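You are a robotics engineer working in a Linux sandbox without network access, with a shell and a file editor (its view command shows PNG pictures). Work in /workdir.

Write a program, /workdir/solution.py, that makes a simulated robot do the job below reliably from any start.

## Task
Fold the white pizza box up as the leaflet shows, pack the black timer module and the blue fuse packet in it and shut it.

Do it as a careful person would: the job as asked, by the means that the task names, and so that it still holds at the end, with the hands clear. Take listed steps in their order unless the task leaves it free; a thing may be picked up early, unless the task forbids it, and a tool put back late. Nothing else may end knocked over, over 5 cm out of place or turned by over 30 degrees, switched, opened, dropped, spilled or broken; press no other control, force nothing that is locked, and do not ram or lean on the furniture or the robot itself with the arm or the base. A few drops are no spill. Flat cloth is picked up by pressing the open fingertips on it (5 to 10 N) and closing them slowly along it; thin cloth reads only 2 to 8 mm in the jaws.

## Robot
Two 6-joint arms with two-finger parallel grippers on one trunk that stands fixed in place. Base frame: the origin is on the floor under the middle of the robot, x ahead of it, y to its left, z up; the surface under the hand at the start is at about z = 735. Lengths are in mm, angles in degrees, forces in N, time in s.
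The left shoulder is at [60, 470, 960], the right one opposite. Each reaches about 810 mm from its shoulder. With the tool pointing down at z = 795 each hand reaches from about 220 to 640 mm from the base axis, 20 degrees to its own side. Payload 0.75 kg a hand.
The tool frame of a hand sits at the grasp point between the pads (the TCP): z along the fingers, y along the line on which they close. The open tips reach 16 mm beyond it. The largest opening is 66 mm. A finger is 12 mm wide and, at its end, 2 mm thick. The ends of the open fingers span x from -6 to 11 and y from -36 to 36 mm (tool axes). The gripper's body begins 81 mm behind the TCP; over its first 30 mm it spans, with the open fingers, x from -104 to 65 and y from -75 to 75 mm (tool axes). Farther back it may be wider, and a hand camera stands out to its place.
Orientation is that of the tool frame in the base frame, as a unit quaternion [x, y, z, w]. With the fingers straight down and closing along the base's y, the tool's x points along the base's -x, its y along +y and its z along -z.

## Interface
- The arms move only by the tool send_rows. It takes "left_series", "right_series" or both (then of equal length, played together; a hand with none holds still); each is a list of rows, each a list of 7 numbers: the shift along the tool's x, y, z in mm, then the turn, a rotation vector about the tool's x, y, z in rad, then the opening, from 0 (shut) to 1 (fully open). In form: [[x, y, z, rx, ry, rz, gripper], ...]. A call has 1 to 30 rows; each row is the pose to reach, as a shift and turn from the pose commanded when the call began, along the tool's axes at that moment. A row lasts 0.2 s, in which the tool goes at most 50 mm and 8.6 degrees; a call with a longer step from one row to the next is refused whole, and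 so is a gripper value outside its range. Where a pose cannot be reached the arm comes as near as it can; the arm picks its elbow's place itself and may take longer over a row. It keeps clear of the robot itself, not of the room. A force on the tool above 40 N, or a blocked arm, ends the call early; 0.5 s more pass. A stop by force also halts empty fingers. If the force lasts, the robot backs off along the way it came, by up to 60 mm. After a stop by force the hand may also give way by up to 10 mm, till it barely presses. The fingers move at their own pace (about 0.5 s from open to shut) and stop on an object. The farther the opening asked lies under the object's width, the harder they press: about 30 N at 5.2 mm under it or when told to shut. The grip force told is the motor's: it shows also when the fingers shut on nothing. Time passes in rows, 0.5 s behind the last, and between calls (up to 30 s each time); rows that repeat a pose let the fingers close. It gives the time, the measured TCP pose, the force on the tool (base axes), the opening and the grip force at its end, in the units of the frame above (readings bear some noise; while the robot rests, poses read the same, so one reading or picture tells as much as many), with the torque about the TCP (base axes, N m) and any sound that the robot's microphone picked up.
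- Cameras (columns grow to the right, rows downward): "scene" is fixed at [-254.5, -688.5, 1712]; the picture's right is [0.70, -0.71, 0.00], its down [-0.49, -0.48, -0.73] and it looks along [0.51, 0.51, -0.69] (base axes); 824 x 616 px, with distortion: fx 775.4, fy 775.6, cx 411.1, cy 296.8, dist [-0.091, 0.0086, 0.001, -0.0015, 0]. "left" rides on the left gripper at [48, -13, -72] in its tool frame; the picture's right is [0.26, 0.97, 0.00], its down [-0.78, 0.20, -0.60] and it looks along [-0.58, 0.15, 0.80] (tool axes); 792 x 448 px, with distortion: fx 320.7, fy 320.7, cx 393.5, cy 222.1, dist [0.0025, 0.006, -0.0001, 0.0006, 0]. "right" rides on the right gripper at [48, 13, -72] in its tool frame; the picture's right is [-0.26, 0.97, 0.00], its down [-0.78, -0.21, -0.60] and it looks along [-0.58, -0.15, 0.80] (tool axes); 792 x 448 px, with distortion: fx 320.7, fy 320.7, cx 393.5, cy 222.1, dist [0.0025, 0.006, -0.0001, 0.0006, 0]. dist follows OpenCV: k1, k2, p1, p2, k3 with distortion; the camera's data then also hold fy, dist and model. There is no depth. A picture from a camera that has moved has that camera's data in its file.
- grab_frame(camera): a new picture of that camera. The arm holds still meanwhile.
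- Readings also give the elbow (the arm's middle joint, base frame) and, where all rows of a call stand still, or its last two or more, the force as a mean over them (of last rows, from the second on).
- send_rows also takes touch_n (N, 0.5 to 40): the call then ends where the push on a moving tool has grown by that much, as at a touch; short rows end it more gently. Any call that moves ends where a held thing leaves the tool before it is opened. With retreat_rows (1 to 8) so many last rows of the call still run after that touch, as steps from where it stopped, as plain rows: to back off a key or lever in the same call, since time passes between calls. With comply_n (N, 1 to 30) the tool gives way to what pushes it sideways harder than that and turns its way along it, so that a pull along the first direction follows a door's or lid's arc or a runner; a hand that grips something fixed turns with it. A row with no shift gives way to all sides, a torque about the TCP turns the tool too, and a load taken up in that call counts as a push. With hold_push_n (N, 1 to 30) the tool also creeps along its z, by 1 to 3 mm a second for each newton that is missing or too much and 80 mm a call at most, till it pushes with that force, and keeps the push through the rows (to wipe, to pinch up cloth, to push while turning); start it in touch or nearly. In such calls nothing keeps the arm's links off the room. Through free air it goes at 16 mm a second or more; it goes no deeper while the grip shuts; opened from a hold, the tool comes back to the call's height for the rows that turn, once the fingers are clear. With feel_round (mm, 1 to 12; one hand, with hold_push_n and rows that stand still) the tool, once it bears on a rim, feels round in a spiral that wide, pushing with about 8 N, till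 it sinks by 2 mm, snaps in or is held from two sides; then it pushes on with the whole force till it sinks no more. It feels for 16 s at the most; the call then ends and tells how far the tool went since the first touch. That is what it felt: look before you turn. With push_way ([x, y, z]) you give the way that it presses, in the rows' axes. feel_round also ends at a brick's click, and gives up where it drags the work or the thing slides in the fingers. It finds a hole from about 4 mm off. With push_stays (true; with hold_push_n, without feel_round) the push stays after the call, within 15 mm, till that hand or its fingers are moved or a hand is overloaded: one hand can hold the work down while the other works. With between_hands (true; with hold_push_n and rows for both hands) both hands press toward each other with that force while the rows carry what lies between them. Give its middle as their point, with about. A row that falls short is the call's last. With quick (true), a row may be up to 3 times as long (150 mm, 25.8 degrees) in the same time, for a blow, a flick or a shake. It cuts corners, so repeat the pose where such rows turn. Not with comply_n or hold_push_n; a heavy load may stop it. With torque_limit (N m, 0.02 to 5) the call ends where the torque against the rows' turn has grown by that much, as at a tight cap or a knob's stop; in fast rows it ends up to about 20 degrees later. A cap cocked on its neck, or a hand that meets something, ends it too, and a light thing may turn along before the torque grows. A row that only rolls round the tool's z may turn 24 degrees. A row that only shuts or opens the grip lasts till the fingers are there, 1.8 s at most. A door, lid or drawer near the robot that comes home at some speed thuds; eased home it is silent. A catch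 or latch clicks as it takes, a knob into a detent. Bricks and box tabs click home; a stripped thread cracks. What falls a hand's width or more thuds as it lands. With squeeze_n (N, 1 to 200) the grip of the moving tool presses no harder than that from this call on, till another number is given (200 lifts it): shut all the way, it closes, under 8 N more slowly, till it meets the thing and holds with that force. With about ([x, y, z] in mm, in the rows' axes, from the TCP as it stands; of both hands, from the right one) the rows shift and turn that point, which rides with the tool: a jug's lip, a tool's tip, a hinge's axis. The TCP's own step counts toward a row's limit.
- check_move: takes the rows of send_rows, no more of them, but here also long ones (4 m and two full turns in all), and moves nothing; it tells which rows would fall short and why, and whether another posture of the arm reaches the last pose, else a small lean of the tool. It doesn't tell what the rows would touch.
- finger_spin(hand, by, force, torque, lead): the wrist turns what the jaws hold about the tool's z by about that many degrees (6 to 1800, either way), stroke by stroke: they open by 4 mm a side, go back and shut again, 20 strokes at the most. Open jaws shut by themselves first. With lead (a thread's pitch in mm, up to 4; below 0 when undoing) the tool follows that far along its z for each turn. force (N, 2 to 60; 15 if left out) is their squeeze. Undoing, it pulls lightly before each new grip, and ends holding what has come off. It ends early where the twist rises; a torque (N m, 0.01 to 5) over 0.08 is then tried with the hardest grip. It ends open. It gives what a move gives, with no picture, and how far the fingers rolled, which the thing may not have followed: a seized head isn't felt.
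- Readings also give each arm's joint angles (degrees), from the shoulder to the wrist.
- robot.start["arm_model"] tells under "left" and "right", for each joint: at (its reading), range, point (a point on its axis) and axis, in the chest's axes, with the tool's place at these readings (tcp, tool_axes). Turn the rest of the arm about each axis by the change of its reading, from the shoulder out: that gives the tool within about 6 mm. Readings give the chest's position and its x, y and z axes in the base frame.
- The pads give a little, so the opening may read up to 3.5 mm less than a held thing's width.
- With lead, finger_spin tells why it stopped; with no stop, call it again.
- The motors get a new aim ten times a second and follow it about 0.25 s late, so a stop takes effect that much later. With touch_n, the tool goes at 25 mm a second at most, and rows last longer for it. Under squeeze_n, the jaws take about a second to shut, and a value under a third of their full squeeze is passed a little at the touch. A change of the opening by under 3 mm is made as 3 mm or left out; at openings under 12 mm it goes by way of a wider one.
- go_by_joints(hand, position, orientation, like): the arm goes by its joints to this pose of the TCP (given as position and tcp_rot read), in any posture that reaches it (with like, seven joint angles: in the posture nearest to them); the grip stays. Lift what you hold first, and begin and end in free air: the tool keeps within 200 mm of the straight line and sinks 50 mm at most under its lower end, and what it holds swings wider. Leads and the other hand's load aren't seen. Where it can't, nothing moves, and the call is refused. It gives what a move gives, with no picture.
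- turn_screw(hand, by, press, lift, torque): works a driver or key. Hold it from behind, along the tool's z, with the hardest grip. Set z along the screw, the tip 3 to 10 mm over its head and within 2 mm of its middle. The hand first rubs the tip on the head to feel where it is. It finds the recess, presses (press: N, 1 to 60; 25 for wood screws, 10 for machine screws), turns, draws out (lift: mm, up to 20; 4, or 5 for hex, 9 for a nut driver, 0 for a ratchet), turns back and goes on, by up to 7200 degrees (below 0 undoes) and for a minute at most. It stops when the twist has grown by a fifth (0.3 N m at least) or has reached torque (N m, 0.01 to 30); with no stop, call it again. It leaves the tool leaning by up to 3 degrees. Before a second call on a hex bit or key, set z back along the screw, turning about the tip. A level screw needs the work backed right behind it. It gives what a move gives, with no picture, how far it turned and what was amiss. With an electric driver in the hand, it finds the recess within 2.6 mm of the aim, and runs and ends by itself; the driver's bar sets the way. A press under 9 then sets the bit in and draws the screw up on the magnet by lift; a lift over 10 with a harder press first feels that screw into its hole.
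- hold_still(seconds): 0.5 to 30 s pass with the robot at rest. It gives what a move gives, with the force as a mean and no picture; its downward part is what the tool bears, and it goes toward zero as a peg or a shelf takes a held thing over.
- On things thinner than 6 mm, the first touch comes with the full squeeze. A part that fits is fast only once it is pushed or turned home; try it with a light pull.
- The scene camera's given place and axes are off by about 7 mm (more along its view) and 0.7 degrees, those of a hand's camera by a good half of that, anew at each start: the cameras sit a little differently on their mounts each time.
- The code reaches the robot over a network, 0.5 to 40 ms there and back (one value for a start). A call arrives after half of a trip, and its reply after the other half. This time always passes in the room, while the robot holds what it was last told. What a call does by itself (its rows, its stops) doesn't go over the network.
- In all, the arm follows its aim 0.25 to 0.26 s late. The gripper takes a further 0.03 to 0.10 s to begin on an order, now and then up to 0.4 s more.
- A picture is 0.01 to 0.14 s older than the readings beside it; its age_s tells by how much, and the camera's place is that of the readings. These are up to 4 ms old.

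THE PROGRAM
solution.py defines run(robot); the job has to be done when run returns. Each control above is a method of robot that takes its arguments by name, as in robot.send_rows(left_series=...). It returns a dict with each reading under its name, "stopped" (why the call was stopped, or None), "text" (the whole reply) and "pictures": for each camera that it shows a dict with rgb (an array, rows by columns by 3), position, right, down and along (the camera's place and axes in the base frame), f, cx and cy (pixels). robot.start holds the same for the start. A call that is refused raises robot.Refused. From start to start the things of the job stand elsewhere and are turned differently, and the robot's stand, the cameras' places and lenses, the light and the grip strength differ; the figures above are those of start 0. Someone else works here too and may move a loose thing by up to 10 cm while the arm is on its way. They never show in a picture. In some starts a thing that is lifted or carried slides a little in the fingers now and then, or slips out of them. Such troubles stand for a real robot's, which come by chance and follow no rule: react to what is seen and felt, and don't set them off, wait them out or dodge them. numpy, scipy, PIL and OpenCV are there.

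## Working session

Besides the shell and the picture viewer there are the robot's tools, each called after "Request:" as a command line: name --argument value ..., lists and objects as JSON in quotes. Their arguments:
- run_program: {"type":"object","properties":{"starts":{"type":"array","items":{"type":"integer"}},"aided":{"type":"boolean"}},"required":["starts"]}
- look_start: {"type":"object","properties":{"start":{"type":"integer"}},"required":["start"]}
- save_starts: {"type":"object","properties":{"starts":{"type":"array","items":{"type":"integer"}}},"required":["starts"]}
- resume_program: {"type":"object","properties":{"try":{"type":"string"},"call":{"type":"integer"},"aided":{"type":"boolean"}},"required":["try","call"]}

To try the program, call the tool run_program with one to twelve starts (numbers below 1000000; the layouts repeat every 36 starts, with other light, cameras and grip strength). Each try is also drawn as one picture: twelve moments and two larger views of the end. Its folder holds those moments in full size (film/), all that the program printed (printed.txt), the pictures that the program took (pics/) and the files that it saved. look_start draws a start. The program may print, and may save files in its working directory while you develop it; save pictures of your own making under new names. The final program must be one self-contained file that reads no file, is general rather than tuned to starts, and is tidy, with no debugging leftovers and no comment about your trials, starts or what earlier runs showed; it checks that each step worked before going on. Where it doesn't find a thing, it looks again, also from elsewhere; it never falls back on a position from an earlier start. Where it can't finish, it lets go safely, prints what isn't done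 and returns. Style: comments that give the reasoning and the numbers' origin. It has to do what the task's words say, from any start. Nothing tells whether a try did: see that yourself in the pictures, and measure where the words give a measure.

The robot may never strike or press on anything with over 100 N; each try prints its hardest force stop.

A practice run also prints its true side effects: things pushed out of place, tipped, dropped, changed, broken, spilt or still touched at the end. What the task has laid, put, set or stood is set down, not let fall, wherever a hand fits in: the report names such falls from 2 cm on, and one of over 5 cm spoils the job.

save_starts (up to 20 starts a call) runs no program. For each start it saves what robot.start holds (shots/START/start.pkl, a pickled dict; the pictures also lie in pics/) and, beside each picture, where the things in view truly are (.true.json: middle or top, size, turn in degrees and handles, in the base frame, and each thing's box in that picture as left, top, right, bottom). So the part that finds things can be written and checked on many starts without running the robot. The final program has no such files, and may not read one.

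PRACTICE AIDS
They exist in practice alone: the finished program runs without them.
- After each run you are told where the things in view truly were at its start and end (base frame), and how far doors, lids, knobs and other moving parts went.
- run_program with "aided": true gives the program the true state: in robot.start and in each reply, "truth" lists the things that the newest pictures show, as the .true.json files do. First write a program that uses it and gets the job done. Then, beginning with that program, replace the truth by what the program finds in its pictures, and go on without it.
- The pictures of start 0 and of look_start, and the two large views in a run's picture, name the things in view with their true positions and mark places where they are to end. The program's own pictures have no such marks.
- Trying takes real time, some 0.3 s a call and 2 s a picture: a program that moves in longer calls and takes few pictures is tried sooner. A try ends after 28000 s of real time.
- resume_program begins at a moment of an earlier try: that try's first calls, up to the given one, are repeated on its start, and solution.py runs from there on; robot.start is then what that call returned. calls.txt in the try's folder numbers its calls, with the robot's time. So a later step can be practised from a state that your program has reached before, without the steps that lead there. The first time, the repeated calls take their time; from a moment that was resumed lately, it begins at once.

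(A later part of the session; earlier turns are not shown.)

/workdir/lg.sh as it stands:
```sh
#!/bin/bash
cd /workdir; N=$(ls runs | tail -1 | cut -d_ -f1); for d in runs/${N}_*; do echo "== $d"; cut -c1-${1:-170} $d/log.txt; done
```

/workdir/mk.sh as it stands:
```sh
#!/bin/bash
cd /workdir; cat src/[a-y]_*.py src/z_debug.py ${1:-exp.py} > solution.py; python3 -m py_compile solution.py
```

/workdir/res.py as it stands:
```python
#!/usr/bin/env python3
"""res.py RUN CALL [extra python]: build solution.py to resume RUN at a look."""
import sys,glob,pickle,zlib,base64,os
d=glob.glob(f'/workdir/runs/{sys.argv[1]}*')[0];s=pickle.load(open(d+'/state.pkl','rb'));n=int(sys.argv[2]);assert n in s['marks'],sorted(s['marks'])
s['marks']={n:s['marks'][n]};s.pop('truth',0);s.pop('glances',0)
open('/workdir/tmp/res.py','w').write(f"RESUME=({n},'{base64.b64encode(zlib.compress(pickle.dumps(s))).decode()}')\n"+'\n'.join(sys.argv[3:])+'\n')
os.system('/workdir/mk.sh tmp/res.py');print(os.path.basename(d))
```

```bash
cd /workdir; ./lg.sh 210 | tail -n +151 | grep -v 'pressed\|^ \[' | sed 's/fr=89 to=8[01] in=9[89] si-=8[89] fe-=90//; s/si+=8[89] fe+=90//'
```

```text
    felt [486.4 -41.   55.5]
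  look 359  be-=77  be+=85 |[489.6 -48.   44.9] off [-0.2  0.5  0.2] to-4 347/369 0.2s 
slide [-9.4  7.5 15. ] 13 (((0, 165), -10, 32, 0), ((-45, 0), 45, 20, 0))
    glance 364 left 36/38 [ 0.6  0.5 -0.2] off [ 0.4  1.  -0.1] to-4
    dragged [13.9 10.   0.8 -0.4 -1.8  0.9] [4.2, 10.8, 13.8] [-6.2, -7.5, 15.5]
    felt [485.6 -44.2  53.9]
  look 369  be-=77  be+=85 |[489.1 -47.6  47.2] off [0.  0.3 0.2] to-5 348/370 0.2s 
slide [-9.2  7.3 12.7] 13 (((0, 165), -10, 32, 0), ((-45, 0), 45, 20, 0))
    glance 374 left 32/33 [ 1.   0.6 -0.1] off [1.1 0.8 0. ] to-5
    dragged [13.5  9.1  1.3 -0.8 -1.1  1.2] [5.7, 8.6, 14.3] [-6.4, -8.1, 16.2]
    felt [486.7 -43.2  54.8]
  look 379  be-=77  be+=85 |[489.5 -45.9  48.9] off [ 0.2 -0.6  0. ] to-8 355/375 0.2s BAD
STEP tip flap 11 ['right', (-1, 1, 0), [((0, 238), 210, 15, -90)]]
    glance 383 left 58/72 [0.4 0.4 0. ] off [0.4 0.4 0. ] 
    glance 385 right 38/42 [-0.2 -1.2  0.1] off [ 0.2 -0.8  0.1] fr+3
  look 393 fr=89 to=81 in=98 fl=19 si-=89 fe-=90 be-=77  be+=85 |[488.  -46.3  49.3] off [ 0.4 -0.5  0.1] to-4 353/368 0.4s 
STEP fold flap 5 ['left', (1, 30), [((-40, 130), 0, 27, 0)]]
    glance 398 right 29/30 [-0.5  1.1  0. ] off [-0.1  0.6  0.1] to-4
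    glance 400 left 33/40 [ 1.5 -0.8  0.1] off [ 1.4 -0.1  0.2] to-4
  look 408 fr=89 to=80 in=98 fl=55 si-=89 fe-=90 be-=77  be+=85 |[488.5 -45.4  49.3] off [ 0.1 -0.1 -0. ] to-4 359/376 0.5s 
-- stage 4 done, robot 964 s, real 1081 s
STEP lift wing- 15 ['left', (True, 1, 0), [((-105.9, 173), 0, 15, 0)]]
    glance 412 right 36/55 [0.1 0.5 0. ] off [ 0.2  0.4 -0. ] 
    glance 414 left 67/86 [ 0.8 -0.7 -0.1] off [ 1.1 -0.3 -0.1] 
  look 423 fr=89 to=80 in=98 fl=55 si-=89 fe-=90 be-=77 wi-=13  be+=85 |[490.  -42.5  49.2] off [0.3 0.1 0. ]  361/378 0.4s 
STEP lift wing+ 11 ['right', (False, 1, 0), [((105.9, 161), 270, 15, 0)]]
    glance 427 left 15/15 [0.5 0.1 0. ] off [0.8 0.2 0.1] 
    glance 429 right 48/52 [-0.6  1.1 -0. ] off [0.2 1.2 0.1] 
  look 436 fr=89 to=80 in=98 fl=55 si-=89 fe-=90 be-=77 wi-=19  be+=85 wi+=10 |[491.4 -45.   48.7] off [-0.1  0.8  0.2]  359/375 0.5s 
STEP fold wing+ 10 ['left', (1, 0), [((-45, 135), 30, 27, 90)]]
    glance 440 right 30/31 [ 0.6 -0.4 -0.1] off [0.6 0.3 0. ] 
    glance 442 left 59/76 [-0.7  0.1 -0.1] off [-0.1  0.3 -0. ] 
  look 449 fr=89 to=80 in=98 fl=55 si-=89 fe-=90 be-=77 wi-=19  be+=85 wi+=99 |[492.4 -44.3  48.6] off [0.  0.3 0.1]  343/360 0.4s 
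STEP fold wing- 4 ['right', (1, 0), [((45, 135), 210, 40, 0)]]
    glance 453 left 40/42 [ 0.5 -0.7  0.1] off [ 0.6 -0.4  0.3] 
    glance 455 right 27/32 [-1.5  2.  -0.5] off [0.3 1.1 0.3] wi+-11
  look 462 fr=89 to=80 in=98 fl=55 si-=89 fe-=90 be-=77 wi-=95  be+=85 wi+=99 |[491.3 -43.8  48.1] off [-0.3 -0.   0.1] to-4 337/351 0.4s 
-- stage 5 done, robot 1084 s, real 1221 s
goal [440. -20.  20.] 11
slide [-51.1  23.8 -28.2] 12 (((0, 165), -80, 20, 0), ((-45, 0), 45, 20, 0))
    glance 466 left 25/31 [ 0.7 -0.8 -0.1] off [ 0.5 -0.9 -0. ] to-4
    dragged [-1.1  1.   1.6 -2.2  0.5  1. ] [-1.5, -4.9, 6.7] [5.7, 1.3, 6.1]
    felt [440.8 -21.1  20. ]
  look 470 fr=89 to=80 in=98 fl=55 si-=88 fe-=90 be-=77 wi-=95  be+=85 wi+=99 |[455.5 -18.7  28.4] off [ 0.2 -0.   0.1]  340/381 0.2s 
slide [-15.7  -1.3  -8.4] 12 (((0, 165), -80, 20, 0), ((-45, 0), 45, 20, 0))
    glance 474 left 26/27 [ 1.4  0.1 -0.1] off [ 1.5  0.  -0.1] 
    dragged [-4.2 -0.6  0.9  0.1 -2.1  0.3] [-4.1, -2.4, 7.2] [6.5, 1.0, 6.8]
    felt [441.9 -21.6  21.1]
  look 478 fr=89 to=80 in=98 fl=55 si-=88 fe-=90 be-=77 wi-=95  be+=85 wi+=99 |[450.9 -17.8  25.2] off [-0.2  0.1 -0. ]  340/383 0.2s 
slide [-10.7  -2.3  -5.2] 12 (((0, 165), -80, 20, 0), ((-45, 0), 45, 20, 0))
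    glance 482 left 23/23 [1.8 0.6 0. ] off [ 1.6  0.6 -0. ] 
    dragged [-4.7 -1.3  0.5  1.3 -2.5  1.2] [-7.6, 3.9, 19.2] [7.3, 1.4, 5.4]
    felt [442.9 -20.7  21.7]
  look 486 fr=89 to=80 in=98 fl=55 si-=88 fe-=90 be-=77 wi-=95  be+=85 wi+=99 |[450.6 -17.9  25. ] off [-0.2 -0.7  0.1]  343/381 0.2s 
slide [-10.4  -1.4  -5.1] 13 (((0, 165), -80, 20, 0), ((-45, 0), 45, 20, 0))
    glance 490 left 23/23 [ 0.7  0.8 -0.1] off [ 0.5  0.  -0. ] 
    dragged [-5.3 -2.5  0.8  1.6 -3.5  0.2] [-4.2, -1.9, 12.0] [7.8, 1.2, 7.5]
    felt [441.7 -20.7  21.8]
  look 494 fr=89 to=80 in=98 fl=55 si-=88 fe-=90 be-=77 wi-=95  be+=85 wi+=99 |[450.2 -18.3  24.8] off [ 0.3 -0.1  0.2]  350/384 0.2s 
STEP raise back 7 ['left', (1, 0), [((0, 0), 30, 27, 90)]]
    glance 499 right 21/26 [ 1.1  0.3 -0. ] off [ 1.4 -0.   0.1] 
    glance 501 left 32/51 [ 0.1 -0.4 -0. ] off [ 1.5 -0.5  0.1] 
  look 507 fr=89 to=80 in=98 ba=3 li=7 fl=55 si-=88 fe-=90 be-=78 wi-=95  be+=85 wi+=99 |[450.9 -17.7  24.8] off [ 0.1 -0.2 -0. ]  259/298 1.0s 
STEP raise back 1 ['left', (-1, 30), [((-30, 0), 30, 27, -90)]]
    glance 511 right 20/23 [ 0.1 -0.4  0.1] off [ 0.  -0.6  0.1] 
    glance 513 left 80/94 [ 1.4  0.5 -0. ] off [ 1.4 -0.1  0.1] 
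Trying again: the arms would touch
  look 517 fr=89 to=80 in=98 ba=3 li=8 fl=55 si-=88 fe-=90 be-=78 wi-=95  be+=85 wi+=99 |[449.5 -20.6  24.8] off [ 0.5 -0.7  0.1] to+3 259/299 1.0s 
goal [440.   0.  20.] 9
slide [-10.   21.3  -4.9] 9 (((0, 165), -45, 10, 0), ((-45, 0), 45, 20, 0))
    glance 521 left 25/30 [0.6 1.1 0.1] off [1.2 0.4 0.2] to+3
    dragged [-0.8  2.3  0.9  5.7 -1.2  1.2] [1.0, -6.3, 7.3] [0.7, -8.9, 13.0]
    felt [446.3   3.4  22.2]
  look 525 fr=89 to=80 in=98 ba=3 li=6 fl=55 si-=88 fe-=90 be-=78 wi-=95  be+=85 wi+=99 |[444.9   0.4  21.9] off [-0.2 -0.4  0.1] to+5 345/391 0.2s 
STEP raise back 4 ['left', (1, 0), [((-30, 0), 30, 27, -90)]]
    glance 529 right 20/29 [ 0.  -0.7  0.1] off [-0.2 -1.   0.1] to+5
    glance 531 left 58/69 [ 1.9  0.5 -0.1] off [ 1.7 -0.6  0. ] to+4
  look 539 fr=89 to=80 in=98 ba=4 li=8 fl=55 si-=88 fe-=90 be-=78 wi-=95  be+=85 wi+=99 |[445.6   0.9  22. ] off [-0.2 -1.  -0. ] to+4 255/313 1.0s 
STEP raise back 2 ['left', (1, 0), [((0, 0), 30, 27, 90)]]
    glance 544 right 19/27 [1.  1.7 0.2] off [0.8 0.7 0.2] to+3
    glance 546 left 65/65 [-0.8 -0.8 -0.1] off [-0.  -0.1  0.1] to+3
  look 555 fr=89 to=80 in=98 ba=4 li=9 fl=55 si-=88 fe-=90 be-=78 wi-=95  be+=85 wi+=99 |[446.2   1.8  22. ] off [-0.5 -0.7  0. ] to+5 267/317 1.0s 
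Traceback (most recent call last):
  File "solution.py", line 1832, in run
    try: main(_Spy(robot))
         ~~~~^^^^^^^^^^^^^
  File "solution.py", line 1828, in main
    STATE['stage']=i;J.finish(stages[i],sum(stages[i+1:],[]));print(f"-- stage {i} done, robot {J.bot.reply['time_s']:.0f} s, real {time.time()-_T0:.0f} s")
                     ~~~~~~~~^^^^^^^^^^^^^^^^^^^^^^^^^^^^^^^^
  File "solution.py", line 1745, in finish
    raise Trouble(f'this step did not work: {step}')
<run_path>.Trouble: this step did not work: raise back
```

View /workdir/runs/044_start33/film.png

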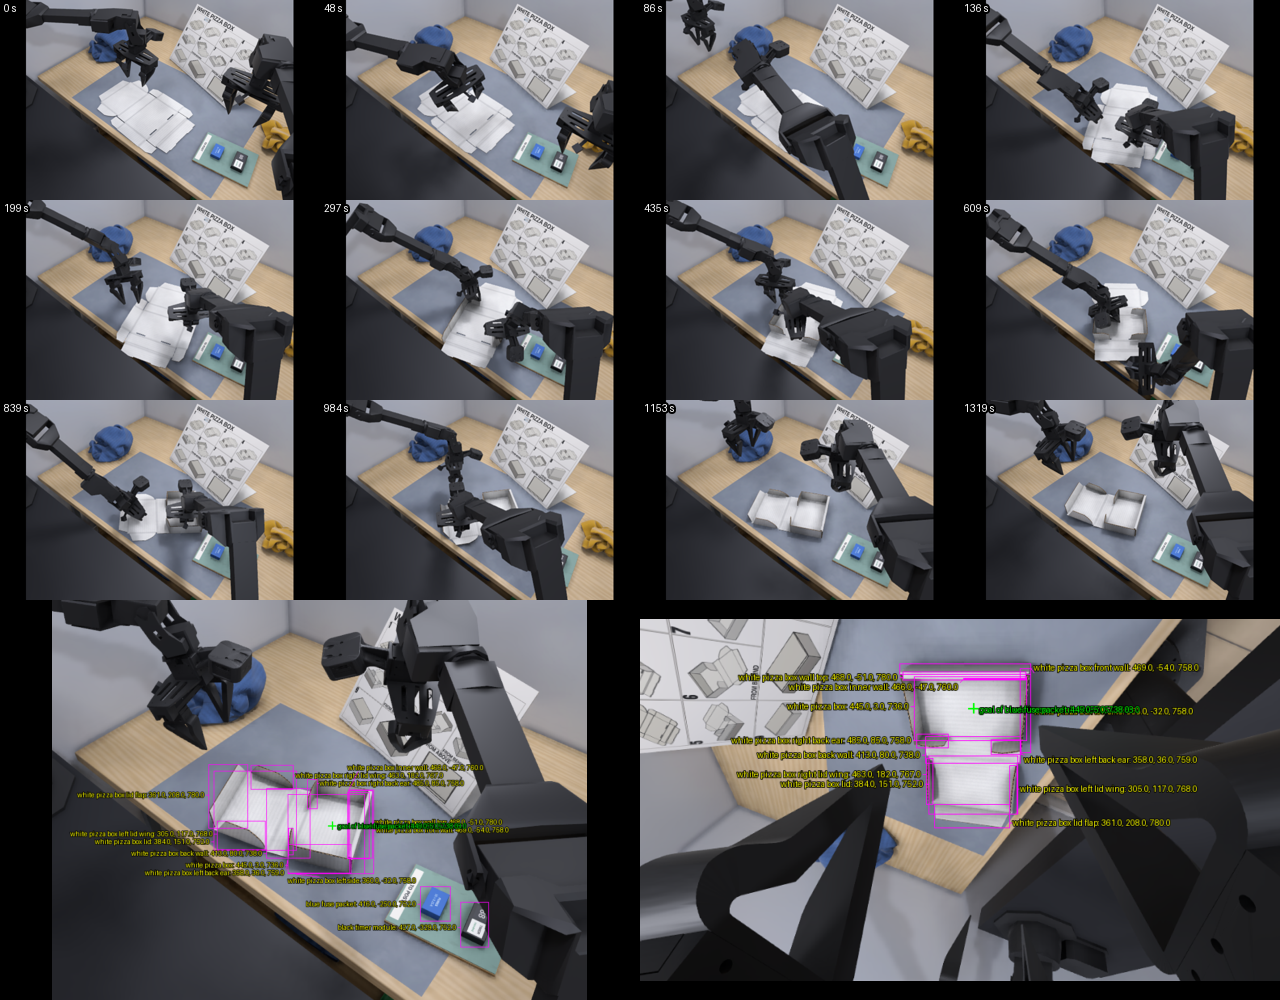

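```bash
cd /workdir && ls && wc -l src/*
```

```text
__pycache__
ana.py
cam.py
dry.py
exp.py
fit0.py
fit1.py
fit2.py
fit3.py
geo0.py
gv.py
idk.py
idk2.py
idk3.py
idk4.py
kin.py
lg.sh
lib.py
lib0.py
log.txt
mk.sh
mont.py
pics
rec.pkl
rec.py
res.py
runs
shots
solution.py
src
src_041
start0
tmp
top.py
true_poses.npy
   81 src/a_math.py
  352 src/b_arm.py
  113 src/c_box.py
  229 src/d_vision.py
  265 src/e_room.py
  138 src/f_plan.py
  480 src/g_steps.py
   91 src/j_job.py
   85 src/z_debug.py
 1834 total
```

```bash
cd /workdir && cat src/a_math.py src/b_arm.py
```

```text
"""Fold the pizza box as the leaflet shows, pack the timer and the fuse packet, and shut it.

The hand cameras are first calibrated, together with the arms, on the flat blank. From then on the
program repeats one cycle: look, fit a hinged model of the box to the pictures, take the first step
of the leaflet that is still missing, slide the box to where both arms reach it, and do that step.
Lengths are in mm, angles in degrees, forces in N. The box's own axes are u (across), v (from the
front wall toward the lid) and h (up from the table).
"""
import re
from itertools import product

import cv2
import numpy as np
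from scipy.ndimage import distance_transform_edt, map_coordinates, maximum_filter1d
from scipy.optimize import least_squares
from scipy.sparse import coo_matrix
from scipy.sparse.csgraph import dijkstra
from scipy.spatial.distance import cdist
from scipy.spatial.transform import Rotation

X, Y, Z = np.eye(3)
TABLE = 735.
norm = np.linalg.norm


class Trouble(Exception):
    """A move or a look did not go as planned."""


def unit(v):
    return v / norm(v, axis=-1, keepdims=True)


def sind(a):
    return np.sin(np.radians(a))


def cosd(a):
    return np.cos(np.radians(a))


def atand(y, x):
    return np.degrees(np.arctan2(y, x))


def wrap(a):
    return (a + 180) % 360 - 180


def rmat(degrees):
    """Matrix of a rotation vector given in degrees."""
    return Rotation.from_rotvec(np.radians(degrees)).as_matrix()


def rvec(R):
    return np.degrees(Rotation.from_matrix(R).as_rotvec())


def Ry(a):
    return rmat(np.multiply.outer(a, Y))


def Rz(a):
    return rmat(np.multiply.outer(a, Z))


def frame(z, y):
    """Tool axes with the fingers along z that close as nearly along y as they can."""
    z = unit(z)
    y = unit(y - z * (y @ z))
    return np.column_stack([np.cross(y, z), y, z])


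def leaning(way, tilt, y):
    """Tool axes with the fingers pointing down and, by `tilt`, along the level direction `way`."""
    return frame(way * sind(tilt) - Z * cosd(tilt), y)


def steps(start, end, size):
    """Evenly spaced values after `start` up to `end`, no more than `size` apart."""
    return np.linspace(start, end, int(abs(end - start) / size) + 2)[1:]


# ---------------------------------------------------------------- the arms
# Link lengths and joint ranges are those of robot.start["arm_model"]; its third joint is fixed.
SHOULDER = {'left': np.array([60., 470, 960]), 'right': np.array([60., -470, 960])}
SIGN = {'left': -1, 'right': 1}
UPPER_ARM, FOREARM, HAND = np.array([59.5, 0, 300]), 300., 200.
LIMITS = np.array([[-170, -100, 6, -170, 0, -170], [170, 68, 174, 170, 120, 170]])
REACH = 588.    # shoulder to wrist; nearer to the full 605 the arm can no longer press
# The hand cameras' places and axes in the tool frame, as the pictures' own data give them.
MOUNT = {'left': (np.array([48.15, -12.8, -72.4]), rmat([-31.17, -24.01, 72.39])),
         'right': (np.array([48.2, 12.83, -73.5]), rmat([-25.67, -33.43, 100.87]))}
GIVE = np.array([.8, .25, .3, 1., .8, 3.])    # degrees that each joint yields per N m
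OPEN = 66.
AMPLE = 25.    # more room than this is no better


def finger(side, width=OPEN):
    """Middle of the end of a finger's inner face, in the tool frame."""
    return np.array([3.25, side * width / 2, 15.9])


TIP = finger(0)


def low_corner(R):
    """Where the shut fingertips, 10 by 3 mm at their end, touch a level surface."""
    corners = TIP + np.array([[x, y, 0] for x in (-5, 5) for y in (-1.5, 1.5)])
    height = corners @ R[2]
    return corners[height < height.min() + .2].mean(0)


def chain(hand, q):
    """Tool position and axes for six joint angles, and each joint's axis and a point on it."""
    s, shoulder = SIGN[hand], SHOULDER[hand]
    waist, lift, bend, roll, pitch, spin = rmat(np.array([s * Z, Y, Y, s * Z, Y, s * Z]) * q[:, None])
    elbow = shoulder + waist @ lift @ UPPER_ARM
    fore = waist @ lift @ bend
    wrist = elbow + FOREARM * fore[:, 2]
    R = fore @ roll @ pitch @ spin
    axes = np.array([s * Z, waist[:, 1], waist[:, 1], s * fore[:, 2], (fore @ roll)[:, 1], s * R[:, 2]])
    return wrist + HAND * R[:, 2], R, axes, np.array([shoulder, shoulder, elbow, wrist, wrist, wrist])


def solve(hand, p, R):
    """Elbow-up joint angles for any array of tool poses, and the reach that each needs."""
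    d = p - HAND * R[..., 2] - SHOULDER[hand]
    reach, upper, kink = norm(d, axis=-1), norm(UPPER_ARM), atand(UPPER_ARM[0], UPPER_ARM[2])
    span = np.clip(reach, 50, upper + FOREARM - .5)
    waist = atand(d[..., 1], d[..., 0])
    lift = atand(np.hypot(d[..., 0], d[..., 1]), d[..., 2]) - kink
    lift -= np.degrees(np.arccos((upper ** 2 + span ** 2 - FOREARM ** 2) / (2 * upper * span)))
    bend = 180 + kink - np.degrees(np.arccos((upper ** 2 + FOREARM ** 2 - span ** 2) / (2 * upper * FOREARM)))
    cw, sw, cp, sp = (f(a)[..., None] for a in (waist, lift + bend) for f in (cosd, sind))
    out = cw * R[..., 0, :] + sw * R[..., 1, :]
    mx, my, mz = cp * out - sp * R[..., 2, :], cw * R[..., 1, :] - sw * R[..., 0, :], sp * out + cp * R[..., 2, :]
    roll, spin = atand(my[..., 2], mx[..., 2]), atand(mz[..., 1], -mz[..., 0])
    pitch = np.degrees(np.arccos(np.clip(mz[..., 2], -1, 1)))
    s = SIGN[hand]
    return np.stack([s * waist, lift, bend, s * roll, pitch, s * spin], -1), reach


def joint_room(hand, p, R):
    """How far, in mm or degrees, each of an array of strokes stays inside reach and joint ranges,
    less a little for a wrist that has to turn far."""
    q, reach = solve(hand, p, R)
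    q = np.unwrap(q, period=360, axis=-2)
    room = np.minimum(REACH - reach, np.minimum(q - LIMITS[0], LIMITS[1] - q).min(-1) - 8).min(-1)
    return np.minimum(room, AMPLE) - (np.abs(q[..., 3]) / 20 + np.abs(q[..., 5]) / 50).mean(-1)


# Balls (x, y, z, radius; tool frame) that cover the gripper's rail, motor, camera and wrist,
# and one finger, whose y counts from its inner face.
BODY = np.array([(x, y, -93, 20) for x in (-17, 17) for y in (-58, -29, 0, 29, 58)] + [
    (-82, 0, -120, 30), (-45, 0, -130, 22), (50, 0, -77, 22), (0, 0, -130, 30), (0, 0, -168, 32), (0, 0, -200, 36)], float)
FINGER = np.array([(0, 17, -55, 24), (0, 11, -30, 16), (2, 6, -10, 10)], float)


def hand_balls(p, R, width):
    fingers = FINGER + [0, width / 2, 0, 0]
    balls = np.vstack([BODY, fingers, fingers * [1, -1, 1, 1]])
    balls[:, :3] = p + balls[:, :3] @ R.T
    return balls


def gaps(A, B):
    """Least distance between each of the sets of balls A and each of the sets B."""
    a, b = A.reshape(-1, 4), B.reshape(-1, 4)
    return (cdist(a[:, :3], b[:, :3]) - a[:, 3:] - b[:, 3]).reshape(*A.shape[:2], *B.shape[:2]).min((1, 3), initial=99)


class Pose:
    """Put the tool's point `at` on `point`, with these axes and this opening, and push with `load`."""

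    def __init__(self, point, R, at=TIP, width=0., load=np.zeros(3)):
        self.point, self.R, self.at, self.width, self.load = point, R, at, width, load
        self.p = point - R @ at

    def but(self, shift=0., **changes):
        given = dict(point=self.point + shift, R=self.R, at=self.at, width=self.width, load=self.load)
        return Pose(**{**given, **changes})

    def slack(self, shift=0., **changes):
        return self.but(shift, load=np.zeros(3), **changes)

    def balls(self):
        return hand_balls(self.p, self.R, self.width)


class Arm:
    """One arm, commanded in true poses.

    The readings are off by fixed errors, held in `cal`: six joint offsets, the camera mount's shift
    and turn, and the shoulder's shift and tilt.
    """

    def __init__(self, bot, hand):
        self.bot, self.hand, self.cal = bot, hand, np.zeros(17)
        self.forget()

    def read(self, name):
        return np.array(self.bot.reply[f'{self.hand}_{name}'], float)

    @property
    def q(self):
        return np.delete(self.read('joint angles'), 2)

    @property
    def width(self):
        return float(self.read('grip_width'))

    def tool(self, q=None, cal=None):
        """True position and axes of the tool at these joint readings."""
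        q, cal = self.q if q is None else q, self.cal if cal is None else cal
        p, R = chain(self.hand, q + cal[:6])[:2]
        tilt, shoulder = rmat([*cal[15:], 0]), SHOULDER[self.hand]
        return shoulder + cal[12:15] + tilt @ (p - shoulder), tilt @ R

    def camera(self, q=None, cal=None):
        cal = self.cal if cal is None else cal
        (p, R), (place, axes) = self.tool(q, cal), MOUNT[self.hand]
        return p + R @ (place + cal[6:9]), R @ rmat(cal[9:12]) @ axes

    def balls(self, poses):
        """For each pose, balls that cover the hand and the front half of the forearm."""
        out = []
        for pose in poses:
            elbow, wrist = chain(self.hand, self.joints_for(pose))[3][2:4]
            out.append(np.vstack([pose.balls(), [[*(wrist + (elbow - wrist) * t), 36] for t in (.15, .3, .45)]]))
        return np.array(out)

    def point(self, at=TIP):
        p, R = self.tool()
        return p + R @ at

    def joints_for(self, pose, like=None):
        tilt, shoulder = rmat([*self.cal[15:], 0]), SHOULDER[self.hand]
        q = solve(self.hand, shoulder + tilt.T @ (pose.p - self.cal[12:15] - shoulder), tilt.T @ pose.R)[0] - self.cal[:6]
        if like is None:
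            return q
        wrists = like + wrap(np.array([q, q * [1, 1, 1, 1, -1, 1] + [0, 0, 0, 180, -2 * self.cal[4], 180]]) - like)
        return wrists[np.abs(wrists - like).sum(1).argmin()]

    def aim(self, q, pose):
        """Joint aims that bring the soft arm to q under its weight and load, and each joint's friction lag.

        The factors are degrees per metre of lever, fitted to the readings of moves through free air.
        """
        p, R, axes, points = chain(self.hand, q)

        def lever(x):
            return np.cross(axes, (x - points) / 1000)
        elbow, wrist, hand = (-lever(x)[:, 2] for x in (points[2], points[3], points[3] + R @ [-25, 0, 100]))
        sag = elbow * [0, 1.44, 0, 0, 0, 0] + wrist * [0, -.2, 1.05, 0, 0, 0] + hand * [0, 2, 1, 6.2, 3.3, 0]
        lag = np.array([.25, .18 + 1.15 * abs(hand[1]), .5, .16, .18, .33])
        return q - sag + GIVE * (lever(p + R @ pose.at) @ pose.load), lag

    def forget(self, width=None):
        """Take the arm's present pose as its goal."""
        self.goal = Pose(self.point(), self.tool()[1], TIP, self.width if width is None else width)
        self.last_aim = self.aim(self.q, self.goal)[0]
        self.heading, self.trim = np.zeros(6), np.zeros(6)
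        self.sent = chain(self.hand, self.last_aim)[:2]

    def commands(self, poses):
        """The poses to command, in the frame of the readings; each joint is led by its friction lag."""
        out, q = [(*self.sent, self.goal.width)], self.q
        for pose in poses:
            q = self.joints_for(pose, q)
            aim, lag = self.aim(q, pose)
            self.heading = np.clip(self.heading + (aim - self.last_aim) / .08, -1, 1)
            self.last_aim, self.goal = aim, pose
            out.append((*chain(self.hand, aim + lag * self.heading + self.trim)[:2], pose.width))
        return out

    def rows(self, commands):
        (p0, R0), self.sent = self.sent, commands[-1][:2]
        return [[*(R0.T @ (p - p0)).tolist(), *np.radians(rvec(R0.T @ R)).tolist(), float(np.clip(width / OPEN, 0, 1))]
                for p, R, width in commands]

    def settle(self):
        """Nudge the joints that friction has left short, till the point is within 1 mm of its goal."""
        for _ in range(3):
            if norm(self.point(self.goal.at) - self.goal.point) < 1:
                return
            error = self.joints_for(self.goal, self.q) - self.q
            off = np.abs(error) > .09
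            self.trim += np.where(off & (np.sign(error) * self.heading > .9), np.clip(error, -.5, .5), 0)
            self.heading = np.where(off, np.sign(error), self.heading)
            Path(self).wait(1).play()


class Path(list):
    """Poses for one arm, one for each row of 0.2 s."""

    def __init__(self, arm):
        super().__init__()
        self.arm = arm

    @property
    def end(self):
        return self[-1] if self else self.arm.goal

    def through(self, poses):
        self.extend(poses)
        return self

    def wait(self, rows):
        return self.through([self.end] * rows)

    def to(self, pose, rows=None):
        """Straight to a pose, by default at 25 mm and 5.5 degrees a row."""
        start = self.end
        a, turn = start.p + start.R @ pose.at, rvec(start.R.T @ pose.R)
        rows = rows or 1 + int(max(norm(pose.point - a) / 25, norm(turn) / 5.5))
        return self.through(Pose(a + (pose.point - a) * t, start.R @ rmat(turn * t), pose.at, pose.width,
                                 start.load + (pose.load - start.load) * t) for t in np.arange(1, rows + 1) / rows)

    def by(self, shift, rows=None, **changes):
        return self.to(self.end.slack(shift, **changes), rows)

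    def relax(self):
        return self.by(0, 2)

    def over(self, pose, height):
        """Up to `height`, across by the joints, and down. The wrist turns at the end of the way that is
        nearer to the arm's own side, where it has room."""
        arm = self.arm
        arm.trim[:] = 0
        a, b = (x.slack(Z * max(0, TABLE + height - (x.p + x.R @ TIP)[2])) for x in (self.end, pose))
        if a.p[2] > self.end.p[2] + 1:
            self.to(a)
        q0, q1 = arm.joints_for(a, arm.q), arm.joints_for(b)
        early = (a.p[1] - b.p[1]) * SIGN[arm.hand] < 0
        rows = 1 + int(max(norm(b.p - a.p) / 36, np.abs(q1 - q0)[3:].max() / 5.5))
        for t in np.arange(1, rows + 1) / rows:
            wrist = min(1, t / .75) if early else max(0, (t - .25) / .75)
            p, R = arm.tool(q0 + (q1 - q0) * np.repeat([t, wrist], 3))
            self.append(Pose(p + Z * max(0, a.p[2] + (b.p[2] - a.p[2]) * t - p[2]), R, np.zeros(3), pose.width))
        return self.to(pose.slack())

    def play(self, *others, **options):
        self.arm.bot.play([path for path in (self, *others) if path], **options)


class Bot:
    def __init__(self, robot):
        self.robot, self.reply, self.heard = robot, dict(robot.start), ''
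        self.arms = self.left, self.right = Arm(self, 'left'), Arm(self, 'right')
        self.restate()

    def other(self, arm):
        return self.right if arm is self.left else self.left

    def call(self, control, **arguments):
        try:
            reply = getattr(self.robot, control)(**arguments)
        except self.robot.Refused as refusal:
            raise Trouble(f'{control} was refused: {refusal}')
        self.reply.update(reply)
        self.heard += str(reply.get('heard', ''))
        return reply

    def hold(self, seconds):
        self.call('hold_still', seconds=seconds)

    def restate(self):
        """Rows count from the commanded pose, which is unknown at the start and after a stop, so set it anew."""
        for arm in self.arms:
            try:
                self.call('go_by_joints', hand=arm.hand, position=arm.sent[0].tolist(),
                          orientation=Rotation.from_matrix(arm.sent[1]).as_quat().tolist(),
                          like=np.insert(arm.q, 2, 0).tolist())
            except Trouble:
                arm.sent = arm.read('position'), Rotation.from_quat(arm.read('tcp_rot')).as_matrix()

    def spacing(self, paths):
        """Distance between the arms for each pose of the left one and each of the right one."""
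        own = {path.arm: path for path in paths}
        return gaps(*(arm.balls([arm.goal, *own.get(arm, ())]) for arm in self.arms))

    def travel(self, goals, height):
        """Take arms to their goals. The robot's own check lets the hands touch, so where they would pass
        within 20 mm one of them waits, or both go round by their own sides."""
        options = []
        for wide in (0, 60, 130):
            paths = [Path(arm) for arm in self.arms]
            for arm, path in zip(self.arms, paths):
                if arm in goals and wide:
                    side, lift = -SIGN[arm.hand] * wide * Y, max(0, TABLE + height - path.end.point[2])
                    path.by(Z * lift).by(side).over(goals[arm].slack(side + Z * max(0, TABLE + height - goals[arm].point[2])), height)
                if arm in goals:
                    path.over(goals[arm], height)
            spacing, rows = self.spacing(paths), np.arange(sum(map(len, paths)) + 1)
            for waits in ((0, 0), (7, 0), (0, 7), (len(paths[1]), 0), (0, len(paths[0]))):
                least = spacing[tuple(np.clip(rows - wait, 0, len(path)) for wait, path in zip(waits, paths))].min()
                options.append((least, [Path(path.arm).wait(wait).through(path).wait(1) for wait, path in zip(waits, paths) if path]))
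                if least > min(20, spacing[0, 0] - 1, spacing[-1, -1] - 1):
                    return self.play(options[-1][1])
        self.play(max(options, key=lambda option: option[0])[1])

    def play(self, paths, **options):
        """Play paths together, with rows split where they would exceed the robot's 50 mm or 8.6 degrees."""
        length, spacing = max(map(len, paths), default=0), self.spacing(paths)
        if spacing[tuple(np.minimum(np.arange(length + 1), n - 1) for n in spacing.shape)].min() < min(4, spacing[0, 0] - 1):
            raise Trouble('the arms would touch')
        coarse = {path.arm: path.arm.commands(path.wait(length - len(path))) for path in paths}
        fine = {arm: [] for arm in coarse}
        for i in range(length):
            moves = {arm: (c[i + 1][0] - c[i][0], rvec(c[i][1].T @ c[i + 1][1])) for arm, c in coarse.items()}
            parts = 1 + int(max(max(norm(shift) / 46, norm(turn) / 8) for shift, turn in moves.values()))
            for arm, (shift, turn) in moves.items():
                (p, R, _), width = coarse[arm][i], coarse[arm][i + 1][2]
                fine[arm] += [(p + shift * t, R @ rmat(turn * t), width) for t in np.arange(1, parts + 1) / parts]
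        done, length = 0, max(map(len, fine.values()), default=0)
        while done < length:
            series = {f'{arm.hand}_series': arm.rows(commands[done:done + 30]) for arm, commands in fine.items()}
            reply = self.call('send_rows', **series, **options)
            faults = [text for key, text in reply.items() if 'out of reach' in key or key == 'stopped' and text]
            if not faults:
                done += 30
            elif len(faults) == 1 and 'left the tool' in faults[0]:
                # Card that slides off a finger stops the call too; whatever matters is checked by the caller.
                done += min(int(re.search(r'row (\d+)', faults[0])[1]), length - done)
                for arm, commands in fine.items():
                    arm.sent = commands[done - 1][:2]
                self.restate()
            else:
                for arm in self.arms:
                    arm.forget(arm.goal.width)
                self.restate()
                raise Trouble(faults[0])
```

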